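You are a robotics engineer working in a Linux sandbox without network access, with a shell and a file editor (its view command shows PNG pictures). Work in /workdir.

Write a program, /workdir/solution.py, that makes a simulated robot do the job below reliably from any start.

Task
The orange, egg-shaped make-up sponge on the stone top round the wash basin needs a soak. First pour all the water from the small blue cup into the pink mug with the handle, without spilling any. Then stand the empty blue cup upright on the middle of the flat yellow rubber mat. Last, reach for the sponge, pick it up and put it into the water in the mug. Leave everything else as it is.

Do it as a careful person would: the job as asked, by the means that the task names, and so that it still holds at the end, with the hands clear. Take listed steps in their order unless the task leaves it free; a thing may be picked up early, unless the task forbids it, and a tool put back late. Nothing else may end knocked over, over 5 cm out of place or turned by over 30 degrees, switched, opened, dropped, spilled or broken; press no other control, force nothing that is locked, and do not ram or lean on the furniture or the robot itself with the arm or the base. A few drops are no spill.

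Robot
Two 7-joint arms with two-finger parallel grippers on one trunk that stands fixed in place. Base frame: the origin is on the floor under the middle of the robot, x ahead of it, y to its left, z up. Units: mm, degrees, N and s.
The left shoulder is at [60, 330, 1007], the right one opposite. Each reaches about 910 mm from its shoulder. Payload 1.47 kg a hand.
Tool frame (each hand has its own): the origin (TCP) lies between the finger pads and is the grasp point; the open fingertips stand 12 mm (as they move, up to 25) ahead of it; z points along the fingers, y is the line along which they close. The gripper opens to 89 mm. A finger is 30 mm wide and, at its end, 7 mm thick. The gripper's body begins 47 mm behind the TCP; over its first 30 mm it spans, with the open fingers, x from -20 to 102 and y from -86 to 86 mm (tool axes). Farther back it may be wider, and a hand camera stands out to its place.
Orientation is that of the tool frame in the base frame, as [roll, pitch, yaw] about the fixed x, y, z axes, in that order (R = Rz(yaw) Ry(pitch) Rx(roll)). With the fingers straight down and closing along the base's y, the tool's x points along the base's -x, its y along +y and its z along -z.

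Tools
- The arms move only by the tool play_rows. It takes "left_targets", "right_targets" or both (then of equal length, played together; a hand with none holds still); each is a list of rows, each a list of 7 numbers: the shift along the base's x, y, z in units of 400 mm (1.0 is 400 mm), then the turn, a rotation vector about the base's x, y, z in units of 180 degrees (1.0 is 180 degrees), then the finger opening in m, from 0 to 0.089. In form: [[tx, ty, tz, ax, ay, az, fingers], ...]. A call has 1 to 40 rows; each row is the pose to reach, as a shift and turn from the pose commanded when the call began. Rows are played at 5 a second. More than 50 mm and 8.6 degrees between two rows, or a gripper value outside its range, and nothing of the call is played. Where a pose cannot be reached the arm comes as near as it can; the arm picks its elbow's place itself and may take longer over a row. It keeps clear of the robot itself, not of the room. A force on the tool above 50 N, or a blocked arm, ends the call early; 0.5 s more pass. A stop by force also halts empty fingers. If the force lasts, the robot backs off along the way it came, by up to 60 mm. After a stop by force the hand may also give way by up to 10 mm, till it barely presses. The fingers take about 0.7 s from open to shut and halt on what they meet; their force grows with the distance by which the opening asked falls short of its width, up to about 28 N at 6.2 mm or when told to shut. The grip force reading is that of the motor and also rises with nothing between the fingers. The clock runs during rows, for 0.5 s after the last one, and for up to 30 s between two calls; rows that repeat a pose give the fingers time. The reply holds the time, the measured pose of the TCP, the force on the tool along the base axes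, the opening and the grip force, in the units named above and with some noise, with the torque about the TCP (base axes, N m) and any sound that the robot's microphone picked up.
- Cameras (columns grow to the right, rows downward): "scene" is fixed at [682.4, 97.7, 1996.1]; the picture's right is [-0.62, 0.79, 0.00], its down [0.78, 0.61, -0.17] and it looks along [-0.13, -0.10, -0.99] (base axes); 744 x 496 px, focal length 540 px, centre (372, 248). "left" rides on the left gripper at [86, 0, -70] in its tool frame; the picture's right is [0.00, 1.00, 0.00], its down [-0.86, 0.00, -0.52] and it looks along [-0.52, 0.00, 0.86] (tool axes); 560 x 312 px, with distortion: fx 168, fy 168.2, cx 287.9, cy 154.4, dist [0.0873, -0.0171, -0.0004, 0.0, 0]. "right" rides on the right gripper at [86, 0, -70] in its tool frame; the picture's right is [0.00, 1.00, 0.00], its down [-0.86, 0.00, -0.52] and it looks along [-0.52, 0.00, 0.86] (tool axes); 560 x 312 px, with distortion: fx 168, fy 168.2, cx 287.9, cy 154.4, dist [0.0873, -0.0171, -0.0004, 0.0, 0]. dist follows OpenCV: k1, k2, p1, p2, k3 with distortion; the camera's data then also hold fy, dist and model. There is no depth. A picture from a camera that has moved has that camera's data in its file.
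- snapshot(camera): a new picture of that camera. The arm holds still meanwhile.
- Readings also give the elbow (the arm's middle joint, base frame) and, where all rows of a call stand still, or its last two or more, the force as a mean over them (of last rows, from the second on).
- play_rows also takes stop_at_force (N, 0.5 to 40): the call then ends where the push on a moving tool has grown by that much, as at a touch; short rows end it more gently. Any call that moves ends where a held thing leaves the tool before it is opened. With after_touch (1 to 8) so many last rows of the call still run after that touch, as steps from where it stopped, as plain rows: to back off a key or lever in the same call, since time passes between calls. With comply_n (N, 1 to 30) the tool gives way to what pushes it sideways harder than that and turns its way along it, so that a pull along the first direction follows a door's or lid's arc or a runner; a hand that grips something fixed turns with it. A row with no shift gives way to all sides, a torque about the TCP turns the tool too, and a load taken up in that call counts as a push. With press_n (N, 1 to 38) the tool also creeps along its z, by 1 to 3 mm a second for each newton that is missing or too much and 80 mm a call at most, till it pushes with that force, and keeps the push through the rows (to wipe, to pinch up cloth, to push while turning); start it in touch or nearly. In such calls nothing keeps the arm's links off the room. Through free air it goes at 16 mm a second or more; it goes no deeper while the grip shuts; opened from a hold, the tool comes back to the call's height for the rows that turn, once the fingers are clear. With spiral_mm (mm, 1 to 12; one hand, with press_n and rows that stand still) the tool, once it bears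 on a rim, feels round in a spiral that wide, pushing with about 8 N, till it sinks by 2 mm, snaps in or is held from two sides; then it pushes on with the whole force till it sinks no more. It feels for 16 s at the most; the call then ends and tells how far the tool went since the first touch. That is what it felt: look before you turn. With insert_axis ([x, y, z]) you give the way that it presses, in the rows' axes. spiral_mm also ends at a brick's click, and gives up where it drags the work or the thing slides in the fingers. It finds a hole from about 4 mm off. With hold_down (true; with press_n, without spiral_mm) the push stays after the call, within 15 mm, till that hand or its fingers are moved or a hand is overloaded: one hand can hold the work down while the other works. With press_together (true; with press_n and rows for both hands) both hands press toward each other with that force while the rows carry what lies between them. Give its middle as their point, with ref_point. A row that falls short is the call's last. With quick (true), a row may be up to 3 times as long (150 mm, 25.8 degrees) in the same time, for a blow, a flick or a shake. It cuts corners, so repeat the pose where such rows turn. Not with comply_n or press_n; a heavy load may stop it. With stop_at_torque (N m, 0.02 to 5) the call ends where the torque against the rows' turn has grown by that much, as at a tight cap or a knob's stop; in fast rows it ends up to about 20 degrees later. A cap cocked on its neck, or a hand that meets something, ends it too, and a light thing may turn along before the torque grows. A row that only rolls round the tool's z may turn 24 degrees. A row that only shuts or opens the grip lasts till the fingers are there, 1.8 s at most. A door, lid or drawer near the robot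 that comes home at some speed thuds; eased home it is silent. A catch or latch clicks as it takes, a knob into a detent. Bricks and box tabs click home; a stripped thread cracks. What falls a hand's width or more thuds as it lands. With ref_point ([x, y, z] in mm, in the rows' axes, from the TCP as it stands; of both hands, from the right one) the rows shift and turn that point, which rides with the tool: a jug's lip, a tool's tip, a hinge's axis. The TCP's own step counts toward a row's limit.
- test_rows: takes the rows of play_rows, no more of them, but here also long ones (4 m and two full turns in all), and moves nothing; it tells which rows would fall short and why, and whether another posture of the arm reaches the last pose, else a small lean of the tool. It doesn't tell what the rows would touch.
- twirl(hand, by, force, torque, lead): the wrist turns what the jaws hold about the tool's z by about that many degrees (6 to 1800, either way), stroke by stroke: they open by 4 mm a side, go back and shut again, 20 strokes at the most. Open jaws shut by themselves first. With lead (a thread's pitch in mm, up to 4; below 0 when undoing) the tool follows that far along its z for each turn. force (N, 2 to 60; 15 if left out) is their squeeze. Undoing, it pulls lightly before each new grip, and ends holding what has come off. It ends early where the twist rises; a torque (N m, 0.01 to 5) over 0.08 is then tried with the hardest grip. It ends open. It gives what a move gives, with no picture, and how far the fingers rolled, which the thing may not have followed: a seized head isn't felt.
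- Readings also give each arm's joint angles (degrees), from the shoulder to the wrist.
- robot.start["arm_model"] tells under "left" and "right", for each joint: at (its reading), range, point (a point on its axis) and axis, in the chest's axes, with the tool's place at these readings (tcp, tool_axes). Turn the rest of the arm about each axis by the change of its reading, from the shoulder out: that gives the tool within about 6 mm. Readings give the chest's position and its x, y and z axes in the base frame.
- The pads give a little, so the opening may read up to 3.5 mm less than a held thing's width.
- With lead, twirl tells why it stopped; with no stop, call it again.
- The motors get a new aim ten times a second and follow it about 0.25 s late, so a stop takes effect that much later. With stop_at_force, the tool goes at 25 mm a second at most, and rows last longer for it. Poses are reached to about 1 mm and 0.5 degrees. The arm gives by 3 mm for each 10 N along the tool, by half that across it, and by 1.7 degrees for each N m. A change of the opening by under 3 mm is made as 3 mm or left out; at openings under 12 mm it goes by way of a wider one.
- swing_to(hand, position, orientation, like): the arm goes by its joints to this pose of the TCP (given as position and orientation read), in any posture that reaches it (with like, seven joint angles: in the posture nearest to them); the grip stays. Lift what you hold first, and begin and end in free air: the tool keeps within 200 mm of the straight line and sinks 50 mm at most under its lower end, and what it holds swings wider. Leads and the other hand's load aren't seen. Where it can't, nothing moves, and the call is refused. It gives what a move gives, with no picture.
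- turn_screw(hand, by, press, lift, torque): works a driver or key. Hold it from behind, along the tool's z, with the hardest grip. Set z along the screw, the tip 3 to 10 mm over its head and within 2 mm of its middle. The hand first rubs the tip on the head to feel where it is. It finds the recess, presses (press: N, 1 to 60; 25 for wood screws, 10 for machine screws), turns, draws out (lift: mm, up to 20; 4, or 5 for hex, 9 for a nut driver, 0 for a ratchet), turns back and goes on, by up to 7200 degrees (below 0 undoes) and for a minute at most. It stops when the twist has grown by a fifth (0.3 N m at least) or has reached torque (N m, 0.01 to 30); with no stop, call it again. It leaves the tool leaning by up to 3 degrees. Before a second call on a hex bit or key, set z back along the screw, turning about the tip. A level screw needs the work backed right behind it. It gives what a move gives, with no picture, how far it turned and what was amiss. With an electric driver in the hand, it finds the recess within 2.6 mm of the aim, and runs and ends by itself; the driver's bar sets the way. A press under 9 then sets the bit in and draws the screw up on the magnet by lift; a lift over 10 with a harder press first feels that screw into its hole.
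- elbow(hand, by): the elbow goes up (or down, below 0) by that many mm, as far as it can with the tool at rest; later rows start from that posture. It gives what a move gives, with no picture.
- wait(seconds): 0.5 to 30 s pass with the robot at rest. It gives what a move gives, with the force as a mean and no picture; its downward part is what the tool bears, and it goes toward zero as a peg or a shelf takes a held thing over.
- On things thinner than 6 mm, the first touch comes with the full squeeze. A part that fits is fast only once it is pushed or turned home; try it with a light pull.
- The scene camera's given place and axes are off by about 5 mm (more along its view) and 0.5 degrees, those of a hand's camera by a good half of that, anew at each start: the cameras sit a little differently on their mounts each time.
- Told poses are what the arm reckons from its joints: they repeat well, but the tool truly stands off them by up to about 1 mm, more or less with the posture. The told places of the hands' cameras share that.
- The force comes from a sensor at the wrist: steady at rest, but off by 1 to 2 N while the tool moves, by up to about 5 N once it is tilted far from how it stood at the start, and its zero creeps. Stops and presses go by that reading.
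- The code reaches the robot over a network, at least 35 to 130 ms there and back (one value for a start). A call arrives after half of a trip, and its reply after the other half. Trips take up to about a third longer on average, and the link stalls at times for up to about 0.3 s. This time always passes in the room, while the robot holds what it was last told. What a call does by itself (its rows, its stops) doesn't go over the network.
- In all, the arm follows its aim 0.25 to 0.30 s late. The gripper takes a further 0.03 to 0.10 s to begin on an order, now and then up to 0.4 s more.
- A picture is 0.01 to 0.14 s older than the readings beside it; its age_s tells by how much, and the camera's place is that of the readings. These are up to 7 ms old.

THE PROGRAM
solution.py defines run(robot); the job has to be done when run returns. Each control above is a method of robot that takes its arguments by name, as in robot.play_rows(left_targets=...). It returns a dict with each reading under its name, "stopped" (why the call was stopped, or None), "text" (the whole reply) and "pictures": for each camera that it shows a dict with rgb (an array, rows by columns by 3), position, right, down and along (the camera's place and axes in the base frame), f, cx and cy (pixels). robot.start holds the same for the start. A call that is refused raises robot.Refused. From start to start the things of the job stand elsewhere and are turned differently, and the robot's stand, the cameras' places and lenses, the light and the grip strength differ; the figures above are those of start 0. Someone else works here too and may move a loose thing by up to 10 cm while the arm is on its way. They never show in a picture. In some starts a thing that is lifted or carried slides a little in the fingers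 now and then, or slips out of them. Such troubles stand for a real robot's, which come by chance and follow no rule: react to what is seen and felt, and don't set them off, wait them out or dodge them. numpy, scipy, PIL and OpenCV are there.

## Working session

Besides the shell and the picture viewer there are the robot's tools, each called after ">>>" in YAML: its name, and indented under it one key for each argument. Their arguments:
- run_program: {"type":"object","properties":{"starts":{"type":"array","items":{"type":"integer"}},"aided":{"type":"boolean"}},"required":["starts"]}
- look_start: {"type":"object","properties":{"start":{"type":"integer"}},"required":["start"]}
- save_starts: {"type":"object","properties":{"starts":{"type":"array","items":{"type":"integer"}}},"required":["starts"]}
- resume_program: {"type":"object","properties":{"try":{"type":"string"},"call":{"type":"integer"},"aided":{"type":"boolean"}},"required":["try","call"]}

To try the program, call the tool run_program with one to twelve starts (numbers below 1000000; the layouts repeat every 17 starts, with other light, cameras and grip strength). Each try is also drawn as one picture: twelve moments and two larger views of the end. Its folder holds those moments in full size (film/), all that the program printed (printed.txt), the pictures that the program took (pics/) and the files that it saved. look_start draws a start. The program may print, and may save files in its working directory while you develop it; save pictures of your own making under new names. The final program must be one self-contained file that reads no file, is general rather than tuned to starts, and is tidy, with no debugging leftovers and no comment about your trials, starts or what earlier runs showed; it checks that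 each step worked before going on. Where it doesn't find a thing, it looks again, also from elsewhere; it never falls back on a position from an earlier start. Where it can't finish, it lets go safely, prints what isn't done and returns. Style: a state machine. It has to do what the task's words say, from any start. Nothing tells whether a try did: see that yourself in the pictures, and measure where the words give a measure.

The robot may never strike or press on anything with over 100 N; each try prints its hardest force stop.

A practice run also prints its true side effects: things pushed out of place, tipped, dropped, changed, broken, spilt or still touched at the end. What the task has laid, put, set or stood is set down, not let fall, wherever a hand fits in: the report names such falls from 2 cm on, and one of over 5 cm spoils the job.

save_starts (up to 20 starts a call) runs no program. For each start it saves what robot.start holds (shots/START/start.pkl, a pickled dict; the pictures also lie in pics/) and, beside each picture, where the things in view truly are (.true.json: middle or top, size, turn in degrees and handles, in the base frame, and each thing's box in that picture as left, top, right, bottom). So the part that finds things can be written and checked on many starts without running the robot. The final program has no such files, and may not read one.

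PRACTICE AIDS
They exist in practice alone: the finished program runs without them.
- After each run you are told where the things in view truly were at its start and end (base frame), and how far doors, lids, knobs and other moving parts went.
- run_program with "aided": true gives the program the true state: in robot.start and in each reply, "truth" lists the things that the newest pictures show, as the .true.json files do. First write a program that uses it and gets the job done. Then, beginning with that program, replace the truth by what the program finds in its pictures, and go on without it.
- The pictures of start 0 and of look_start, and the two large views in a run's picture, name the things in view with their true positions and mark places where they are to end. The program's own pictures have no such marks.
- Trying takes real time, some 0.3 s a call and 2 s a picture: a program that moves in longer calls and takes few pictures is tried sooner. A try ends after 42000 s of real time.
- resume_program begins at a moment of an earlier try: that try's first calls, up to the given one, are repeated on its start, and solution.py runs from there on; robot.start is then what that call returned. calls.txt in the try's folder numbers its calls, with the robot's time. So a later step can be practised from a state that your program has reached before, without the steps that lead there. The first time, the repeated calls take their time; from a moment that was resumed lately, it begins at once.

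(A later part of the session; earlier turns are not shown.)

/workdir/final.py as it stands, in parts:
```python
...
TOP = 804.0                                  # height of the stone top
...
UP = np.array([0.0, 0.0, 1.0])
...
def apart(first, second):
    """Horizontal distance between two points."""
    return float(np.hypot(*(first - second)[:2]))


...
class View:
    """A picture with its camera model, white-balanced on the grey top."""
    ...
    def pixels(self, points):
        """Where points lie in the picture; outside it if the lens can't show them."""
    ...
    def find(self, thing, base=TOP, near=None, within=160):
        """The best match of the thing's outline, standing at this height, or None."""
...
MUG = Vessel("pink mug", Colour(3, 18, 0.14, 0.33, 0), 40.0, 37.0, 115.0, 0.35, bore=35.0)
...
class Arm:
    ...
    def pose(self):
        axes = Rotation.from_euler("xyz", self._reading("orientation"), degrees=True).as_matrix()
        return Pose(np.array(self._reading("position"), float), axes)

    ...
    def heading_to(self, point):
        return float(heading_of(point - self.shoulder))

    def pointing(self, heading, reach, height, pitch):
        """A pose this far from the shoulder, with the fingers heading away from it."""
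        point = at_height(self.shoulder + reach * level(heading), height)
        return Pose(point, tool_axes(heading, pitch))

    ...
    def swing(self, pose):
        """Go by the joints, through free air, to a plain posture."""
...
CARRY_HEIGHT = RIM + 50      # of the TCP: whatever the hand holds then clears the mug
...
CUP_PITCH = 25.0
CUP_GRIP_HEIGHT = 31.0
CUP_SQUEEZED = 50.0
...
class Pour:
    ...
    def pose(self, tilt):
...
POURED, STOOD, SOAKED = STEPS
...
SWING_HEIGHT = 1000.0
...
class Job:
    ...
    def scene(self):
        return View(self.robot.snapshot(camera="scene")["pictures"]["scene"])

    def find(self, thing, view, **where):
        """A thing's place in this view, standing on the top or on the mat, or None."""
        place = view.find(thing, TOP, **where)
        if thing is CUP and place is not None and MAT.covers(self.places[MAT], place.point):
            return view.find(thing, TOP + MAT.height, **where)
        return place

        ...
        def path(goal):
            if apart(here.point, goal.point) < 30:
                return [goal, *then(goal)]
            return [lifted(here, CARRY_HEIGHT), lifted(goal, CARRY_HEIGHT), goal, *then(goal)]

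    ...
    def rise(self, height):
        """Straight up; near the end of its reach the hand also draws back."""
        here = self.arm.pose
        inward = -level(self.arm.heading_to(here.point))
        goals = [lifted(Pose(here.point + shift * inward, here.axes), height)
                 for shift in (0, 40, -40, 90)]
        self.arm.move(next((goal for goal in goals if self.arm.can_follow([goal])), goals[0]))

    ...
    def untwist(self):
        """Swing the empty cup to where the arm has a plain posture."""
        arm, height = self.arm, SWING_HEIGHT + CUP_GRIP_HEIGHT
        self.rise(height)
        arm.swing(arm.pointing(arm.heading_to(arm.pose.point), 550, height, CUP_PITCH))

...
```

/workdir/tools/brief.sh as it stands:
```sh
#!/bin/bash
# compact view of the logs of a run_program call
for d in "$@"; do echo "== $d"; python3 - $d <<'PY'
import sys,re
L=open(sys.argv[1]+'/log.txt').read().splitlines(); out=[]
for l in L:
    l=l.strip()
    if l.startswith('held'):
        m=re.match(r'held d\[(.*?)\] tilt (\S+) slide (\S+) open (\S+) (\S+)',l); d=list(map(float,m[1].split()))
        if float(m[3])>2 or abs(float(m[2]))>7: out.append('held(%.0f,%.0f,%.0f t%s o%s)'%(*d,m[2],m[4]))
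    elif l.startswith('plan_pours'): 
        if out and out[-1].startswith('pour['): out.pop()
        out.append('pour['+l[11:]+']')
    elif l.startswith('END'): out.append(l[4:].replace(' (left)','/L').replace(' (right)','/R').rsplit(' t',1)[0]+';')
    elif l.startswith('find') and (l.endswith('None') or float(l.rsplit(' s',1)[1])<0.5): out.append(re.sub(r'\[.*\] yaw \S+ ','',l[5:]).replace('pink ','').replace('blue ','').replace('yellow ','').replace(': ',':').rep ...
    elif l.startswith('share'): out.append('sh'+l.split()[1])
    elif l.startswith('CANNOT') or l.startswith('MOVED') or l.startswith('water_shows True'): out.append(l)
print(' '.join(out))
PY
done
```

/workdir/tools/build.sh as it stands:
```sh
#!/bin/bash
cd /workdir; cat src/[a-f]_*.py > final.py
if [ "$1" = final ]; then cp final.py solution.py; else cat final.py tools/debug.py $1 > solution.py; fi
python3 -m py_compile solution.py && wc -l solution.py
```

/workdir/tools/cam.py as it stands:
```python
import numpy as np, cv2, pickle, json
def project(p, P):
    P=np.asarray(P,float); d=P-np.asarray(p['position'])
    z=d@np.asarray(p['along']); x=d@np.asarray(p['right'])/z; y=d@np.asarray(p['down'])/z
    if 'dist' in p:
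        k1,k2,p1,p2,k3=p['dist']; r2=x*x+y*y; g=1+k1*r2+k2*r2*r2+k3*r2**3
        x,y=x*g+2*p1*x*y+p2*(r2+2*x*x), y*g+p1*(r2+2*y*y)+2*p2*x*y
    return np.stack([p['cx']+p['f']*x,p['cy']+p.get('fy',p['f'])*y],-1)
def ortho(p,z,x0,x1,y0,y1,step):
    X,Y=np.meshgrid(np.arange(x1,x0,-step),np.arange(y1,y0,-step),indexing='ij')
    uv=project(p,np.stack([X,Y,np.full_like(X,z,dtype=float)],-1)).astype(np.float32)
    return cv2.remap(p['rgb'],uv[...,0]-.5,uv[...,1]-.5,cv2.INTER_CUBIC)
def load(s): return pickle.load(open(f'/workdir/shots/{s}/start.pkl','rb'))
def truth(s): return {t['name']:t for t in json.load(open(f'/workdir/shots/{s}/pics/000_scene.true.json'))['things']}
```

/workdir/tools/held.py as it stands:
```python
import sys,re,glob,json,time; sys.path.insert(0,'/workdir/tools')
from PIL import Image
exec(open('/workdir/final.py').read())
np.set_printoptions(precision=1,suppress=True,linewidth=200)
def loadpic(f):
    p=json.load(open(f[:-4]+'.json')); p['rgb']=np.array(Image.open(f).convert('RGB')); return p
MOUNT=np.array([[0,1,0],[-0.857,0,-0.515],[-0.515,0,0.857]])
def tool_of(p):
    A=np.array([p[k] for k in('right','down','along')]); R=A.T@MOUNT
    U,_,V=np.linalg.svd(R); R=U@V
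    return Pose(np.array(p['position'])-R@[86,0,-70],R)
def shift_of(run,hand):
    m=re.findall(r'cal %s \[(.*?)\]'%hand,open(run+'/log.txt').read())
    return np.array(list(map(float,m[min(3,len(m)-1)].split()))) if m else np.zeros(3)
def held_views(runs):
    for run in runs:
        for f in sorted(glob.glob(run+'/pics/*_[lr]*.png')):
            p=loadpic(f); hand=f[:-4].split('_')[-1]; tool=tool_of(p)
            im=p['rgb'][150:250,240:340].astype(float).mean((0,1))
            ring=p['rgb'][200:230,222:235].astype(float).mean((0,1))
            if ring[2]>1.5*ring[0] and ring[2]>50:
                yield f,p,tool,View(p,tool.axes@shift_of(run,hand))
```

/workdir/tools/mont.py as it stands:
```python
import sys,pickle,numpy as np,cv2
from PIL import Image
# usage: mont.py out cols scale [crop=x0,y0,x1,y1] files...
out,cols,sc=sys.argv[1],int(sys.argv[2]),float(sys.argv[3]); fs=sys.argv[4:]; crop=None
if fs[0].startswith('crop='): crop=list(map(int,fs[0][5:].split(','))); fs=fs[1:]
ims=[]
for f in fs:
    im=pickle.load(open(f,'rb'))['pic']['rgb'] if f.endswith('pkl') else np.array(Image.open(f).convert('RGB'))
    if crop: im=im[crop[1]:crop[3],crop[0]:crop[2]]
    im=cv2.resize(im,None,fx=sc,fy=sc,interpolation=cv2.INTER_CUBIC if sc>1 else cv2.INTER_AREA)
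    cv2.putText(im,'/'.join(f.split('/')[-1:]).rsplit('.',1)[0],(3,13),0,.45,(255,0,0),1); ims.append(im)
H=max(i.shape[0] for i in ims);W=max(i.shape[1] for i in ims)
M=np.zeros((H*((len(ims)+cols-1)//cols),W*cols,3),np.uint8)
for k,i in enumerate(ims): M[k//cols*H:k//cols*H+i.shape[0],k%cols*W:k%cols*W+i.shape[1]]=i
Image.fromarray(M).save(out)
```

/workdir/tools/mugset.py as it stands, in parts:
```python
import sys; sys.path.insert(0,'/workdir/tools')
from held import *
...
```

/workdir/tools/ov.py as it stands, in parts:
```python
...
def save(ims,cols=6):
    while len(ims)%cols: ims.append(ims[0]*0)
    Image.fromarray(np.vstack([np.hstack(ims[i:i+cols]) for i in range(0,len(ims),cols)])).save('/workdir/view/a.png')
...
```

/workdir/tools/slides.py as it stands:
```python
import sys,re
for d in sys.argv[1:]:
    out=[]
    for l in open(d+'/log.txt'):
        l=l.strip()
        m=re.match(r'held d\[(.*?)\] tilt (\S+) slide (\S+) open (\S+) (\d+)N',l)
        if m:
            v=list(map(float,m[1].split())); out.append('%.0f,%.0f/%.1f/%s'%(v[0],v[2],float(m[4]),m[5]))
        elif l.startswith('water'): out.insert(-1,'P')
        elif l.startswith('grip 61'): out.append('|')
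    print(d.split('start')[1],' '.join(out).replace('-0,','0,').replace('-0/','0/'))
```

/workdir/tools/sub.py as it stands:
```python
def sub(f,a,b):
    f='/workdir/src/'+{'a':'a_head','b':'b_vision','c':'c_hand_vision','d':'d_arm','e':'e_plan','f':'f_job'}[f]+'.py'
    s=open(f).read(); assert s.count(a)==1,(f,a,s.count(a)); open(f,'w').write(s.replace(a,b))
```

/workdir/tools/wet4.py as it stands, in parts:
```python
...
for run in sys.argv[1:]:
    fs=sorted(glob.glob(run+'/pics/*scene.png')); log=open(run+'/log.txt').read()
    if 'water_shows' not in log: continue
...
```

>>> resume_program:
  try: "020_start2011"
  call: 14

```text
start 2011: the program ran to its end; ended at 70 s after 28 calls; force stops 0; side effects: dosing cup is still touched; picture: runs/022_start2011/film.png
truly, at the start (base frame, mm): dosing cup middle [551.0, -85.0, 834.0], turned 135.0 degrees; pink tooth mug middle [632.0, 190.0, 862.0], turned -164.0 degrees; silicone soap mat middle [594.0, -302.0, 806.0], turned -2.0 degrees; make-up sponge middle [795.0, 294.0, 821.0]
truly, at the end (base frame, mm): dosing cup middle [550.0, -85.0, 865.0], turned 135.0 degrees; pink tooth mug middle [632.0, 190.0, 862.0], turned -164.0 degrees; silicone soap mat middle [594.0, -302.0, 806.0], turned -2.0 degrees; make-up sponge middle [795.0, 294.0, 821.0]; small perfume bottle middle [752.0, -442.0, 834.0], turned -70.0 degrees; vanity left door middle [523.0, 45.0, 454.0], turned to 0.0 degrees (shut 0.0, open 100.0); round perfume bottle middle [828.0, -422.0, 835.0], turned -90.0 degrees; serum bottle middle [665.0, -510.0, 871.0], turned -65.0 degrees; basin tap lever middle [989.0, -33.0, 900.0], turned to -0.0 degrees (shut 0.0, open 25.0); face mask sachet middle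 [572.0, -528.0, 878.0], turned 180.0 degrees
truly, parts that move: vanity left door turns from 0 (shut) to 100 (open) degrees: 0 at the start, 0 to 0 on the way, 0 at the end; basin tap lever turns from 0 (shut) to 25 (open) degrees: -0 at the start, -0 to -0 on the way, -0 at the end; vanity right door turns from 0 (shut) to 84 (open) degrees: 0 at the start, 0 to 0 on the way, 0 at the end
start -1.0,-0.1/54.8/27; 2100 -1.1,4.5/53.6/25; 2400 -1.5,4.9/53.6/24
```

```bash
cd /workdir && grep -n -B14 -A8 "MOVED" runs/020_start2007/log.txt | cut -c1-130; grep -n -A6 "water_shows" runs/020_start2007/log.txt | cut -c1-130
```

```text
45-   move t62 [509.5 -41.2 868.2] q[ 66  36 -31 139  -8 -57  21] 
46-   move t64 [ 509.6  -40.7 1000.2] q[ 72   8 -36 143  -8 -35  10] 
47-   grip 89 -> 88.7 0.0N at [509.7 -40.9 999.7] F[0.6, 0.1, -0.2]
48-END put_cup_back (left) t69
49-   find pink mug scene: [676.  214.2] yaw 0 s0.85
50-   handle None
51-   find yellow mat scene: [ 586.1 -398.9] yaw 90 s0.89
52-   find blue cup scene: [562.7 -87.4] yaw 0 s0.92
53-END choose (right) t7
54-   cal right [ 1.1 -0.7 -3.2]
55-   find blue cup hand: [563.9 -87.9] yaw 0 s0.94
56-   move t74 [ 506.4 -116.2  864.4] q[ 26  26   0 156   0 -68   0] 
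57-   cal right [ 1.2 -0.6 -3.2]
58-   find blue cup hand: [566.5 -26.2] yaw 0 s0.98
59:   MOVED blue cup 62
60-   move t78 [513.2 -58.3 864.5] q[ 28  28   3 150   1 -63  -2] 
61-   cal right [ 0.9 -0.  -3.1]
62-   find blue cup hand: [567.  -26.4] yaw 0 s1.00
63-   move t80 [566.7 -26.5 835.7] q[ 28  38   3 136   1 -59  -2] 
64-   cal right [ 0.8 -0.4 -3.1]
65-   find blue cup hand: [567.4 -26.6] yaw 0 s1.00
66-   grip 61 -> 60.9 0.0N at [566.6 -26.6 835.7] F[1.7, -1.4, -2.4]
67-   grip 50 -> 55.7 15.6N at [566.5 -26.5 835.8] F[1.8, -1.5, -2.3]
35:   water_shows False
36-   move t49 [ 673.8  231.9 1031.7] q[ 18  30 -39  98 -87 -59  68] 
37-   move t50 [ 673.9  232.  1031. ] q[ 18  30 -38  98 -87 -59  68] 
38-END recover (left) t50
39-END stand_cup (left) t50
40-   held d[0.3 0.5 0.5] tilt 2.0 slide 0.6 open 55.7 14N
41-   move t56 [565.8 -87.8 854.6] q[ 63  45 -30 123 -10 -50  25] 
```

```bash
cd /workdir && cat > tools/pick.py <<'E'
# picture taken just before the pour (last hand picture before the wait call)
import sys,glob,re,os
def before_pour(run):
    calls=[l.split() for l in open(run+'/calls.txt')]
    w=[i for i,c in enumerate(calls) if c[3]=='wait'][0]
    n=sum(c[3]=='snapshot' for c in calls[:w])
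    fs=sorted(f for f in glob.glob(run+'/pics/*.png') if not os.path.basename(f).startswith('000'))
    return fs[n-1],fs[n-2]
if __name__=='__main__':
    print(' '.join(before_pour(r)[int(sys.argv[1])] for r in sys.argv[2:]))
E
ls runs/020_start2000/pics | grep png | head -14 | tr '\n' ' '; python3 tools/mont.py view/a.png 3 0.75 $(python3 tools/pick.py 0 runs/020_start200[0-4] runs/020_start2011)
```

```text
000_left.png 000_right.png 000_scene.png 004_scene.png 007_right.png 009_right.png 011_right.png 015_right.png 017_right.png 020_right.png 021_right.png 024_scene.png 025_right.png 031_right.png 
```

View /workdir/view/a.png

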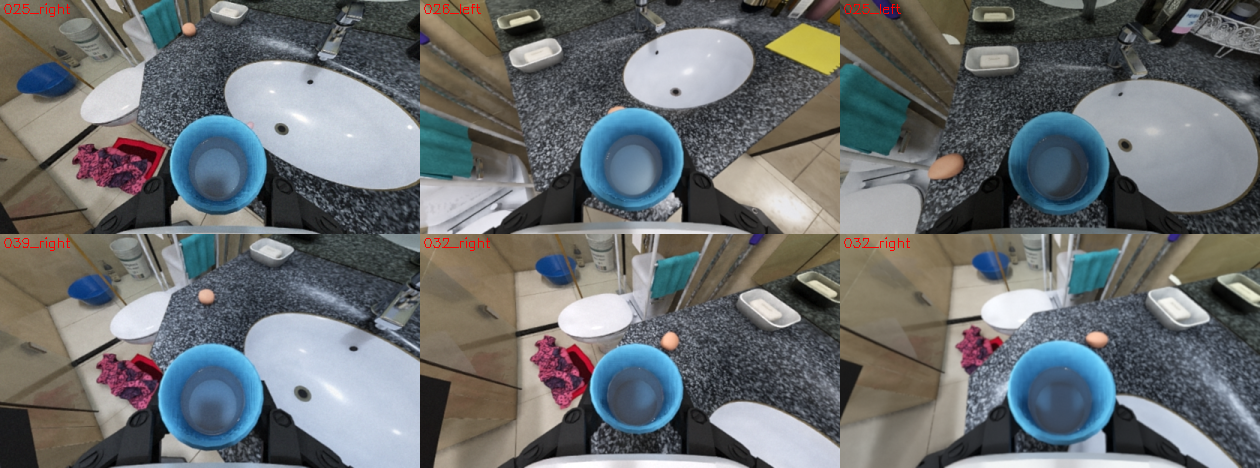

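```bash
cd /workdir && cat tools/mugset.py | head -20; cat > /tmp/t.py <<'E'
import sys; sys.path.insert(0,'/workdir/tools')
from mugset import *
from pick import before_pour
MUG.least_score=0; ims=[]; out=[]
for run in sorted(glob.glob('runs/017_*')+glob.glob('runs/020_*')):
    f=before_pour(run)[1]
    if 'scene' not in f: continue
    f0=sorted(glob.glob(run+'/pics/*scene.png'))[1]
    a=View(loadpic(f0)).find(MUG); v=View(loadpic(f)); b=v.find(MUG,near=a.point)
    out.append('%s %.2f %s'%(run[-4:],a.score,b and '%.2f d%.1f'%(b.score,apart(a.point,b.point))))
    if b is None or b.score<0.45:
        c=v.pixels(a.point+UP*100).astype(int); ims.append(cv2.resize(loadpic(f)['rgb'][c[1]-40:c[1]+40,c[0]-40:c[0]+40],None,fx=2.2,fy=2.2))
print(' | '.join(out)); Image.fromarray(np.hstack(ims[:7])).save('view/a.png')
E
python3 /tmp/t.py
```

```text
import sys; sys.path.insert(0,'/workdir/tools')
from held import *
import cam
def true_mug(run):
    t=cam.truth(int(run.split('start')[-1])%17)['pink tooth mug']; return at_height(np.array(t['centre'])-19.5*level(t['yaw']),TOP)
def mug_pics(runs):
    for run in runs:
        m=true_mug(run); last=None
        for f in sorted(glob.glob(run+'/pics/*_[lr]*.png')):
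            p=json.load(open(f[:-4]+'.json')); eye=np.array(p['position']); tool=tool_of(p)
            if last is not None and np.linalg.norm(eye-last)<3: continue
            d=apart(tool.point,m)
            if 955<tool.point[2]<1000 and (d<60 and tool.axes[2,2]<-.7 or 120<d<145 and tool.axes[2,2]>-.5):
                last=eye; yield f,loadpic(f),tool.axes@shift_of(run,f[:-4].split('_')[-1]),m
def test(items,mk):
    R=[]
    for f,p,sh,m in items:
        pl=mk(p,sh).find(MUG,near=m)
        R.append((0,99,f) if pl is None else (pl.score,apart(pl.point,m),f))
    s=np.array([r[0] for r in R]); e=np.array([r[1] for r in R])
1000 0.85 0.64 d0.5 | 1001 0.80 0.49 d0.3 | 1002 0.85 0.41 d0.7 | 1003 0.89 0.50 d0.5 | 1004 0.83 0.70 d1.2 | 1005 0.86 0.58 d0.7 | 1006 0.91 0.56 d0.4 | 1007 0.84 0.60 d0.8 | 1008 0.90 0.53 d0.3 | 1009 0.82 0.51 d0.4 | 1010 0.81 0.56 d1.3 | 1016 0.91 0.60 d0.5 | 2000 0.92 0.55 d1.4 | 2001 0.80 0.47 d0.5 | 2002 0.87 0.47 d0.2 | 2003 0.75 0.38 d1.0 | 2004 0.72 0.30 d1.3 | 2005 0.77 0.54 d0.6 | 2006 0.83 0.46 d0.8 | 2007 0.84 0.50 d0.8 | 2008 0.68 0.48 d0.9 | 2009 0.86 0.61 d1.0 | 2010 0.86 0.38 d0.2 | 2011 0.82 0.22 d4.4
```

View /workdir/view/a.png

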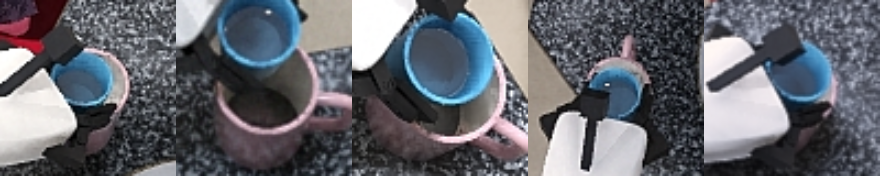

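```bash
cd /workdir && python3 - <<'E'
import sys; sys.path.insert(0,'tools')
from sub import sub
sub('e','CUP_SQUEEZED = 50.0','CUP_SQUEEZED = 36.0          # far under its width: the squeeze must last if the tapered cup rises')
sub('f','self.arm.opening > CUP_SQUEEZED + 0.8 and','self.arm.opening > CUP_SQUEEZED + 5 and')
sub('b','''    def find(self, thing, base=TOP, near=None, within=160):
        """The best match of the thing's outline, standing at this height, or None."""
''','''    def find(self, thing, base=TOP, near=None, within=160, hidden=0.0):
        """The best match of the thing's outline, standing at this height, or None.

        With hidden, that share more of the outline than usual may be out of sight.
        """
''')
sub('b','''if place.score >= thing.least_score
''','''if place.score >= thing.least_score * (1 - hidden)
''')
sub('f','''        now = self.overhead[thing] = self.find(thing, self.scene(), near=self.places[thing].point)
''','''        now = self.find(thing, self.scene(), near=self.places[thing].point, hidden=0.55)
        self.overhead[thing] = now
''')
sub('f','''        self.done.add(POURED)
        self.untwist()
''','''        self.done.add(POURED)
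''')
sub('f','''            self.rise(CARRY_HEIGHT)
            return self.stand_cup if POURED in self.done else self.pour
''','''            self.rise(CARRY_HEIGHT)
            if POURED not in self.done:
                return self.pour
            self.untwist()
            return self.stand_cup
''')
sub('f','''        """Swing the empty cup to where the arm has a plain posture."""
        arm, height = self.arm, SWING_HEIGHT + CUP_GRIP_HEIGHT
        self.rise(height)
        arm.swing(arm.pointing(arm.heading_to(arm.pose.point), 550, height, CUP_PITCH))
''','''        """Swing the empty cup to where the arm has a plain posture, if there is a way."""
        arm, height = self.arm, SWING_HEIGHT + CUP_GRIP_HEIGHT
        self.rise(height)
        with suppress(self.robot.Refused):
            arm.swing(arm.pointing(arm.heading_to(arm.pose.point), 550, height, CUP_PITCH))
''')
sub('f','near=mat.point, within=12)','near=mat.point, within=10)')
sub('a','from collections import Counter, namedtuple\n','from collections import Counter, namedtuple\nfrom contextlib import suppress\n')
E
grep -n "swing_to" -A1 runs/020_start2007/calls.txt | sed -n 1,14p | tr '\n' ';'; awk 'length>100{print FILENAME":"FNR": "$0}' src/*.py; tools/build.sh
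```

```text
1:1 3.7 s swing_to;2:2 7.2 s swing_to;3-3 7.3 s snapshot;4:4 15.1 s swing_to;5-5 15.2 s snapshot;--;36:36 68.8 s swing_to;37-37 68.9 s snapshot;38:38 72.2 s swing_to;39-39 72.3 s snapshot;--;63:63 108.7 s swing_to;64-64 108.8 s snapshot;65:65 112.3 s swing_to;1175 solution.py
```

>>> run_program:
  starts: [2011,2004,2001,1010,1001,2012,2013,2014,2015,2016]

```text
start 2011: the program ran to its end; ended at 109 s after 65 calls; force stops 0; side effects: none; picture: runs/023_start2011/film.png
truly, at the start (base frame, mm): dosing cup middle [551.0, -85.0, 834.0], turned 135.0 degrees; pink tooth mug middle [632.0, 190.0, 862.0], turned -164.0 degrees; silicone soap mat middle [594.0, -302.0, 806.0], turned -2.0 degrees; make-up sponge middle [795.0, 294.0, 821.0]
truly, at the end (base frame, mm): dosing cup middle [593.0, -307.0, 838.0], turned 96.0 degrees; pink tooth mug middle [632.0, 190.0, 862.0], turned -164.0 degrees; silicone soap mat middle [594.0, -302.0, 806.0], turned -2.0 degrees; make-up sponge middle [658.0, 205.0, 829.0]; face mask sachet middle [572.0, -528.0, 878.0], turned 180.0 degrees; serum bottle middle [665.0, -510.0, 871.0], turned -65.0 degrees; face towel middle [675.0, -404.0, 1428.0], its own corners [[567.0, -492.0, 1338.0], [788.0, -330.0, 1352.0], [778.0, -326.0, 1303.0], [567.0, -485.0, 1317.0]], 9% lying open
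truly, parts that move: switch box cover turns from 0 (shut) to 120 (open) degrees: -0 at the start, -0 to -0 on the way, -0 at the end; vanity left door turns from 0 (shut) to 100 (open) degrees: 0 at the start, 0 to 0 on the way, 0 at the end; basin tap lever turns from 0 (shut) to 25 (open) degrees: -0 at the start, -0 to -0 on the way, -0 at the end
done: pour the water into the mug
done: stand the cup on the mat
done: put the sponge into the mug

start 2004: the program ran to its end; ended at 120 s after 72 calls; force stops 0; side effects: none; picture: runs/023_start2004/film.png
truly, at the start (base frame, mm): dosing cup middle [571.0, -172.0, 834.0], turned -106.0 degrees; pink tooth mug middle [594.0, 224.0, 862.0], turned 71.0 degrees; silicone soap mat middle [576.0, -410.0, 806.0], turned 175.0 degrees; make-up sponge middle [733.0, 286.0, 821.0]
truly, at the end (base frame, mm): dosing cup middle [570.0, -406.0, 838.0], turned -117.0 degrees; pink tooth mug middle [594.0, 223.0, 862.0], turned 71.0 degrees; silicone soap mat middle [576.0, -410.0, 806.0], turned 175.0 degrees; make-up sponge middle [593.0, 203.0, 829.0]; face mask sachet middle [572.0, -578.0, 878.0], turned 180.0 degrees; face mask sachet middle [575.0, -587.0, 879.0], turned 180.0 degrees; serum cap middle [665.0, -560.0, 937.0], turned -65.0 degrees
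truly, parts that move: switch box cover turns from 0 (shut) to 120 (open) degrees: -0 at the start, -0 to -0 on the way, -0 at the end; vanity left door turns from 0 (shut) to 100 (open) degrees: 0 at the start, 0 to 0 on the way, 0 at the end; basin tap lever turns from 0 (shut) to 25 (open) degrees: -0 at the start, -0 to -0 on the way, -0 at the end
done: pour the water into the mug
done: stand the cup on the mat
done: put the sponge into the mug

start 2001: the program ran to its end; ended at 151 s after 88 calls; force stops 0; side effects: none; picture: runs/023_start2001/film.png
truly, at the start (base frame, mm): dosing cup middle [564.0, -111.0, 834.0], turned -59.0 degrees; pink tooth mug middle [572.0, 290.0, 862.0], turned -143.0 degrees; silicone soap mat middle [590.0, -300.0, 806.0], turned -90.0 degrees; make-up sponge middle [706.0, 287.0, 821.0]; face towel middle [675.0, -354.0, 1428.0], its own corners [[567.0, -442.0, 1338.0], [788.0, -280.0, 1352.0], [778.0, -276.0, 1303.0], [567.0, -435.0, 1317.0]], 9% lying open
truly, at the end (base frame, mm): dosing cup middle [583.0, -298.0, 838.0], turned -89.0 degrees; pink tooth mug middle [572.0, 290.0, 862.0], turned -143.0 degrees; silicone soap mat middle [590.0, -300.0, 806.0], turned -90.0 degrees; make-up sponge middle [588.0, 298.0, 827.0]; switch box cover middle [685.0, -454.0, 1219.0], turned to -0.0 degrees (shut 0.0, open 120.0); face mask sachet middle [572.0, -478.0, 878.0], turned 180.0 degrees; face mask sachet middle [575.0, -487.0, 879.0], turned 180.0 degrees; serum cap middle [665.0, -460.0, 937.0], turned -65.0 degrees; serum bottle middle [665.0, -460.0, 871.0], turned -65.0 degrees; hair oil cap middle [732.0, -473.0, 954.0], turned -80.0 degrees; face towel middle [675.0,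 -354.0, 1428.0], its own corners [[567.0, -442.0, 1338.0], [788.0, -280.0, 1352.0], [778.0, -276.0, 1303.0], [567.0, -435.0, 1317.0]], 9% lying open; heat lamp plug middle [790.0, -488.0, 1081.0], turned 180.0 degrees; eye drop box middle [710.0, -427.0, 835.0], turned -65.0 degrees
truly, parts that move: switch box cover turns from 0 (shut) to 120 (open) degrees: -0 at the start, -0 to -0 on the way, -0 at the end; vanity left door turns from 0 (shut) to 100 (open) degrees: 0 at the start, 0 to 0 on the way, 0 at the end; basin tap lever turns from 0 (shut) to 25 (open) degrees: -0 at the start, -0 to -0 on the way, -0 at the end
done: pour the water into the mug
done: stand the cup on the mat
done: put the sponge into the mug

start 1010: the program ran to its end; ended at 117 s after 72 calls; force stops 0; side effects: none; picture: runs/023_start1010/film.png
truly, at the start (base frame, mm): dosing cup middle [522.0, -182.0, 834.0], turned -26.0 degrees; pink tooth mug middle [592.0, 108.0, 862.0], turned -158.0 degrees; silicone soap mat middle [590.0, -400.0, 806.0], turned -90.0 degrees; make-up sponge middle [793.0, 232.0, 821.0]
truly, at the end (base frame, mm): dosing cup middle [587.0, -400.0, 838.0], turned -43.0 degrees; pink tooth mug middle [592.0, 108.0, 862.0], turned -158.0 degrees; silicone soap mat middle [590.0, -400.0, 806.0], turned -90.0 degrees; make-up sponge middle [611.0, 106.0, 828.0]; face mask sachet middle [572.0, -578.0, 878.0], turned 180.0 degrees; face mask sachet middle [575.0, -587.0, 879.0], turned 180.0 degrees; serum cap middle [665.0, -560.0, 937.0], turned -65.0 degrees; face towel middle [675.0, -454.0, 1428.0], its own corners [[567.0, -542.0, 1338.0], [788.0, -380.0, 1352.0], [778.0, -376.0, 1303.0], [567.0, -535.0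, 1317.0]], 9% lying open
truly, parts that move: switch box cover turns from 0 (shut) to 120 (open) degrees: -0 at the start, -0 to -0 on the way, -0 at the end; vanity left door turns from 0 (shut) to 100 (open) degrees: 0 at the start, 0 to 0 on the way, 0 at the end; vanity right door turns from 0 (shut) to 84 (open) degrees: 0 at the start, 0 to 0 on the way, 0 at the end; basin tap lever turns from 0 (shut) to 25 (open) degrees: -0 at the start, -0 to -0 on the way, -0 at the end
done: pour the water into the mug
done: stand the cup on the mat
done: put the sponge into the mug

start 1001: the program ran to its end; ended at 132 s after 79 calls; force stops 0; side effects: none; picture: runs/023_start1001/film.png
truly, at the start (base frame, mm): dosing cup middle [571.0, -172.0, 834.0], turned -106.0 degrees; pink tooth mug middle [594.0, 224.0, 862.0], turned 71.0 degrees; silicone soap mat middle [576.0, -410.0, 806.0], turned 175.0 degrees; make-up sponge middle [732.0, 287.0, 821.0]
truly, at the end (base frame, mm): dosing cup middle [572.0, -412.0, 838.0], turned -117.0 degrees; pink tooth mug middle [594.0, 224.0, 862.0], turned 71.0 degrees; silicone soap mat middle [576.0, -410.0, 806.0], turned 175.0 degrees; make-up sponge middle [587.0, 199.0, 828.0]; face mask sachet middle [572.0, -578.0, 878.0], turned -180.0 degrees; face mask sachet middle [575.0, -587.0, 879.0], turned -180.0 degrees; serum cap middle [665.0, -560.0, 937.0], turned -65.0 degrees
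truly, parts that move: switch box cover turns from 0 (shut) to 120 (open) degrees: -0 at the start, -0 to -0 on the way, -0 at the end; vanity left door turns from 0 (shut) to 100 (open) degrees: 0 at the start, 0 to 0 on the way, 0 at the end; basin tap lever turns from 0 (shut) to 25 (open) degrees: -0 at the start, -0 to -0 on the way, -0 at the end
stand_cup: the right arm can't reach the cup's place
done: pour the water into the mug
done: stand the cup on the mat
done: put the sponge into the mug

start 2012: the program ran to its end; ended at 101 s after 65 calls; force stops 0; side effects: none; picture: runs/023_start2012/film.png
truly, at the start (base frame, mm): dosing cup middle [557.0, -45.0, 834.0], turned 116.0 degrees; pink tooth mug middle [578.0, 105.0, 862.0], turned -11.0 degrees; silicone soap mat middle [573.0, -308.0, 806.0], turned -119.0 degrees; make-up sponge middle [669.0, 223.0, 821.0]; face towel middle [675.0, -404.0, 1428.0], its own corners [[567.0, -492.0, 1338.0], [788.0, -330.0, 1352.0], [778.0, -326.0, 1303.0], [567.0, -485.0, 1317.0]], 9% lying open
truly, at the end (base frame, mm): dosing cup middle [571.0, -307.0, 838.0], turned 89.0 degrees; pink tooth mug middle [578.0, 105.0, 862.0], turned -11.0 degrees; silicone soap mat middle [573.0, -308.0, 806.0], turned -119.0 degrees; make-up sponge middle [553.0, 108.0, 829.0]; face mask sachet middle [572.0, -528.0, 878.0], turned -180.0 degrees; face mask sachet middle [575.0, -537.0, 879.0], turned -180.0 degrees; serum bottle middle [665.0, -510.0, 871.0], turned -65.0 degrees; face towel middle [675.0, -404.0, 1428.0], its own corners [[567.0, -492.0, 1338.0], [788.0, -330.0, 1352.0], [778.0, -326.0, 1303.0], [567.0, -485.0, 1317.0]], 9% lying open
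truly, parts that move: switch box cover turns from 0 (shut) to 120 (open) degrees: -0 at the start, -0 to -0 on the way, -0 at the end; vanity left door turns from 0 (shut) to 100 (open) degrees: 0 at the start, 0 to 0 on the way, 0 at the end; basin tap lever turns from 0 (shut) to 25 (open) degrees: -0 at the start, -0 to -0 on the way, -0 at the end
done: pour the water into the mug
done: stand the cup on the mat
done: put the sponge into the mug

start 2013: the program ran to its end; ended at 122 s after 71 calls; force stops 0; side effects: none; picture: runs/023_start2013/film.png
truly, at the start (base frame, mm): dosing cup middle [522.0, -182.0, 834.0], turned -26.0 degrees; pink tooth mug middle [592.0, 108.0, 862.0], turned -158.0 degrees; silicone soap mat middle [590.0, -400.0, 806.0], turned -90.0 degrees; make-up sponge middle [793.0, 232.0, 821.0]
truly, at the end (base frame, mm): dosing cup middle [584.0, -406.0, 838.0], turned -45.0 degrees; pink tooth mug middle [592.0, 108.0, 862.0], turned -158.0 degrees; silicone soap mat middle [590.0, -400.0, 806.0], turned -90.0 degrees; make-up sponge middle [610.0, 111.0, 828.0]; face mask sachet middle [572.0, -578.0, 878.0], turned 180.0 degrees; face mask sachet middle [575.0, -587.0, 879.0], turned 180.0 degrees; face towel middle [675.0, -454.0, 1428.0], its own corners [[567.0, -542.0, 1338.0], [788.0, -380.0, 1352.0], [778.0, -376.0, 1303.0], [567.0, -535.0, 1317.0]], 9% lying open
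truly, parts that move: switch box cover turns from 0 (shut) to 120 (open) degrees: -0 at the start, -0 to -0 on the way, -0 at the end; vanity left door turns from 0 (shut) to 100 (open) degrees: 0 at the start, 0 to 0 on the way, 0 at the end; vanity right door turns from 0 (shut) to 84 (open) degrees: 0 at the start, 0 to 0 on the way, 0 at the end; basin tap lever turns from 0 (shut) to 25 (open) degrees: -0 at the start, -0 to -0 on the way, -0 at the end
take_cup: the right arm can't reach the blue cup
done: pour the water into the mug
done: stand the cup on the mat
done: put the sponge into the mug

start 2014: the program ran to its end; ended at 108 s after 65 calls; force stops 0; side effects: none; picture: runs/023_start2014/film.png
truly, at the start (base frame, mm): dosing cup middle [567.0, -61.0, 834.0], turned -76.0 degrees; pink tooth mug middle [581.0, 154.0, 862.0], turned -163.0 degrees; silicone soap mat middle [586.0, -302.0, 806.0], turned -82.0 degrees; make-up sponge middle [686.0, 400.0, 821.0]
truly, at the end (base frame, mm): dosing cup middle [582.0, -303.0, 838.0], turned -101.0 degrees; pink tooth mug middle [581.0, 154.0, 862.0], turned -163.0 degrees; silicone soap mat middle [586.0, -302.0, 806.0], turned -82.0 degrees; make-up sponge middle [600.0, 158.0, 828.0]; switch box cover middle [685.0, -504.0, 1219.0], turned to -0.0 degrees (shut 0.0, open 120.0); face mask sachet middle [572.0, -528.0, 878.0], turned 180.0 degrees; face mask sachet middle [575.0, -537.0, 879.0], turned 180.0 degrees; serum cap middle [665.0, -510.0, 937.0], turned -65.0 degrees; serum bottle middle [665.0, -510.0, 871.0], turned -65.0 degrees; face towel middle [675.0, -404.0, 1428.0], its own corners [[567.0, -492.0, 1338.0], [788.0, -330.0, 1352.0],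 [778.0, -326.0, 1303.0], [567.0, -485.0, 1317.0]], 9% lying open; hair oil cap middle [732.0, -523.0, 954.0], turned -80.0 degrees
truly, parts that move: switch box cover turns from 0 (shut) to 120 (open) degrees: -0 at the start, -0 to -0 on the way, -0 at the end; vanity left door turns from 0 (shut) to 100 (open) degrees: 0 at the start, 0 to 0 on the way, 0 at the end; basin tap lever turns from 0 (shut) to 25 (open) degrees: -0 at the start, -0 to -0 on the way, -0 at the end
done: pour the water into the mug
done: stand the cup on the mat
done: put the sponge into the mug

start 2015: the program ran to its end; ended at 108 s after 65 calls; force stops 0; side effects: none; picture: runs/023_start2015/film.png
truly, at the start (base frame, mm): dosing cup middle [546.0, -140.0, 834.0], turned -66.0 degrees; pink tooth mug middle [543.0, -13.0, 862.0], turned -170.0 degrees; silicone soap mat middle [577.0, -359.0, 806.0], turned -151.0 degrees; make-up sponge middle [865.0, 257.0, 821.0]
truly, at the end (base frame, mm): dosing cup middle [573.0, -354.0, 838.0], turned -90.0 degrees; pink tooth mug middle [543.0, -13.0, 862.0], turned -170.0 degrees; silicone soap mat middle [577.0, -359.0, 806.0], turned -151.0 degrees; make-up sponge middle [563.0, -11.0, 829.0]; switch box cover middle [685.0, -554.0, 1219.0], turned to -0.0 degrees (shut 0.0, open 120.0); face mask sachet middle [572.0, -578.0, 878.0], turned -180.0 degrees; face mask sachet middle [575.0, -587.0, 879.0], turned -180.0 degrees; serum cap middle [665.0, -560.0, 937.0], turned -65.0 degrees; face towel middle [675.0, -454.0, 1428.0], its own corners [[567.0, -542.0, 1338.0], [788.0, -380.0, 1352.0], [778.0, -376.0, 1303.0], [567.0, -535.0, 1317.0]], 9% lying open
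truly, parts that move: switch box cover turns from 0 (shut) to 120 (open) degrees: -0 at the start, -0 to -0 on the way, -0 at the end; vanity left door turns from 0 (shut) to 100 (open) degrees: 0 at the start, 0 to 0 on the way, 0 at the end; basin tap lever turns from 0 (shut) to 25 (open) degrees: -0 at the start, -0 to -0 on the way, -0 at the end
done: pour the water into the mug
done: stand the cup on the mat
done: put the sponge into the mug

start 2016: the program ran to its end; ended at 119 s after 75 calls; force stops 0; side effects: none; picture: runs/023_start2016/film.png
truly, at the start (base frame, mm): dosing cup middle [572.0, 12.0, 834.0], turned -177.0 degrees; pink tooth mug middle [633.0, 177.0, 862.0], turned 75.0 degrees; silicone soap mat middle [636.0, -338.0, 806.0], turned 96.0 degrees; make-up sponge middle [795.0, 288.0, 821.0]
truly, at the end (base frame, mm): dosing cup middle [636.0, -339.0, 838.0], turned 143.0 degrees; pink tooth mug middle [633.0, 177.0, 862.0], turned 75.0 degrees; silicone soap mat middle [636.0, -338.0, 806.0], turned 96.0 degrees; make-up sponge middle [633.0, 156.0, 831.0]; face mask sachet middle [572.0, -528.0, 878.0], turned 180.0 degrees; face mask sachet middle [575.0, -537.0, 879.0], turned 180.0 degrees; serum cap middle [665.0, -510.0, 937.0], turned -65.0 degrees; serum bottle middle [665.0, -510.0, 871.0], turned -65.0 degrees; face towel middle [675.0, -404.0, 1428.0], its own corners [[567.0, -492.0, 1338.0], [788.0, -330.0, 1352.0], [778.0, -326.0, 1303.0], [567.0, -485.0, 1317.0]], 9% lying open; hair oil cap middle [732.0, -523.0, 954.0], turned -80.0 degrees
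truly, parts that move: switch box cover turns from 0 (shut) to 120 (open) degrees: -0 at the start, -0 to -0 on the way, -0 at the end; vanity left door turns from 0 (shut) to 100 (open) degrees: 0 at the start, 0 to 0 on the way, 0 at the end; basin tap lever turns from 0 (shut) to 25 (open) degrees: -0 at the start, -0 to -0 on the way, -0 at the end
soak: the left arm can't reach the pink mug
done: pour the water into the mug
done: stand the cup on the mat
done: put the sponge into the mug
```

```bash
cd /workdir && python3 tools/slides.py runs/023_*; tools/brief.sh runs/023_start2013 runs/023_start2016 runs/023_start1001; sed -n 5,24p runs/023_start2013/log.txt | cut -c1-120; grep -n -B14 -A10 "END recover" runs/023_start2016/log.txt | cut -c1-120
```

```text
1001 | 0,0/57.1/28 0,0/57.1/28 0,1/57.1/28 0,0/57.1/28 P 2,2/56.4/28 2,2/56.4/28 3,4/55.3/28 6,5/53.2/28 6,4/53.2/28
1010 | 0,0/56.9/27 0,0/56.9/28 0,1/55.2/27 -1,5/54.0/28 0,4/54.0/27 -1,4/54.0/27 P -1,8/53.2/27 0,7/53.2/28 0,7/53.2/27
2001 | 0,0/57.1/28 0,1/57.1/28 1,0/57.1/28 1,1/57.1/28 P 2,4/56.4/28 2,4/56.4/28 2,4/56.4/28 | 1,-1/57.1/28 1,0/57.1/28 2,-1/57.1/28 2,-3/57.1/28
2004 | 0,0/57.1/28 0,0/57.1/28 2,2/56.4/28 3,2/55.1/28 P 3,2/54.8/28 6,5/53.5/28 6,3/53.1/28
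2011 | 0,1/54.8/28 0,1/54.8/28 0,1/54.8/28 0,1/54.8/28 P -1,8/53.6/28 -1,12/52.8/28 -1,12/52.8/28
2012 | 1,1/56.8/29 1,1/56.8/28 1,1/56.8/28 1,2/56.8/28 P 2,0/56.8/28 1,0/56.8/28 2,0/56.8/28
2013 | 1,1/56.2/28 2,-17/56.9/28 2,-17/56.9/28 2,-16/56.6/28 P 2,-16/56.6/28 2,-16/56.6/29 -1,-17/56.6/28
2014 | 1,0/55.7/27 1,1/55.7/27 1,0/55.7/28 2,1/55.7/28 P 1,0/55.7/28 2,0/55.7/28 1,-1/55.7/27
2015 | 2,0/57.2/28 2,0/57.2/28 2,0/57.2/28 2,0/57.2/28 P 2,0/57.2/28 2,0/57.2/28 2,-1/57.2/28
2016 | 1,0/56.0/27 1,0/56.0/28 1,0/56.0/27 2,3/54.0/28 P 6,13/52.0/28 6,12/52.0/28 6,12/52.0/28
== runs/023_start2013
begin/R; pour[50: 1.42 h29 28 0.5] choose/R; recover/R; begin/R; pour[50: 1.42 h29 28 0.5] choose/R; held(2,-0,-17 t0.0 o56.9) take_cup/R; pour[57: 1.39 h49 28 0.3] mug-scene:s0.35 pour/R; held(-1,-0,-17 t2.0 o56.6) stand_cup/R; sh0.00 choose/L; sh0.98 take_sponge/L; sh0.99 sh0.13 sh0.50 soak/L; choose/L;
== runs/023_start2016
begin/R; pour[24: 1.22 h61 40 0.2] choose/R; take_cup/R; pour[56: 1.23 h61 28 0.3] mug-scene:s0.41 held(2,1,3 t2.0 o54.0) held(6,1,13 t2.0 o52.0) pour/R; stand_cup/R; sh0.00 choose/L; sh1.00 take_sponge/L; sh1.00 recover/L; sh0.99 sh1.00 sh0.10 sh0.53 soak/L; choose/L;
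== runs/023_start1001
begin/R; pour[24: 1.21 h24 -40 -0.2] choose/R; take_cup/R; pour[64: 0.91 h76 28 0.3] mug-scene:s0.44 held(2,-0,2 t2.0 o56.4) pour/R; recover/R; held(6,0,5 t0.0 o53.2) stand_cup/R; sh0.00 choose/L; sh1.00 take_sponge/L; sh1.00 sh0.99 sh0.09 sh0.50 soak/L; choose/L;
   handle 204.0
   find yellow mat scene: [ 585.4 -402.3] yaw 90 s0.98
   find blue cup scene: [ 517.5 -184. ] yaw 0 s0.93
   plan_pours 6: 1.36 h-22 28 0.3
   plan_pours 8: 1.42 h-22 -28 -0.3
   plan_pours 50: 1.38 h29 28 0.6
   plan_pours 50: 1.42 h29 28 0.5
END choose (right) t7
   cal right [ 1.  -1.8 -1.7]
   find blue cup hand: [ 521.8 -183.4] yaw 0 s1.00
   move t17 [ 536.6 -178.4  999.9] q[ 19 -15   0 153   4  -8  -4] 
   grip 89 -> 88.9 0.1N at [ 536.6 -178.4  999.9] F[0.8, -0.1, -1.1]
END recover (right) t21
END begin (right) t21
   find pink mug scene: [602.  116.4] yaw 0 s0.89
   handle 204.0
   find yellow mat scene: [ 585.7 -402.2] yaw 90 s0.98
   find blue cup scene: [ 517.4 -184. ] yaw 0 s0.94
   plan_pours 6: 1.36 h-22 28 0.3
   plan_pours 8: 1.42 h-22 -28 -0.3
59-END choose (left) t4
60-   cal left [-0.8  3.7 -3.2]
61-   find sponge hand: [795.  286.1] yaw 73 s0.99
62-   grip 60 -> 59.9 0.1N at [715.3 301.5 999.6] F[0.0, -0.5, 0.6]
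63-   move t75 [780.6 275.3 903.6] q[ 13  51 -11  56   0  65  64] 
64-   find sponge hand: [795.5 286.8] yaw 77 s1.00
65-   move t79 [793.8 284.1 834.5] q[ 11  58 -11  54   1  59  64] 
66-   find sponge hand: [795.8 287.4] yaw 65 s1.00
67-   grip 24 -> 25.2 3.8N at [793.8 284.1 834.5] F[0.0, -0.3, 0.5]
68-   move t82 [782.3 276.2 903.4] q[ 12  51 -11  55   1  66  64] 
69-   share_with_colour 1.00
70-END take_sponge (left) t82
71-   share_with_colour 1.00
72-   move t86 [741.7 279.1 969.8] q[ 14  38 -12  67   0  67  64] 
73:END recover (left) t86
74-   move t89 [637.  166.3 988.6] q[12 25  4 80 -2 75  1] 
75-   find pink mug hand: [627.8 157.9] yaw 0 s0.67
76-   share_with_colour 0.99
77-   move t91 [627.8 157.5 967.5] q[13 24  5 85 -2 71  2] 
78-   move t95 [628.4 158.5 907.1] q[13 27  5 91 -2 62  2] 
79-   grip 39 -> 38.0 0.0N at [628.5 158.4 907. ] F[-0.3, -0.4, 0.3]
80-   grip 24 -> 24.8 3.3N at [628.5 158.4 907. ] F[-0.2, -0.1, 0.6]
81-   move t102 [627.4 157.5 968.2] q[13 24  5 85 -2 71  2] 
82-   share_with_colour 1.00
83-   move t103 [627.4 158.5 968.2] q[13 24  5 85 -2 71  2] 
```

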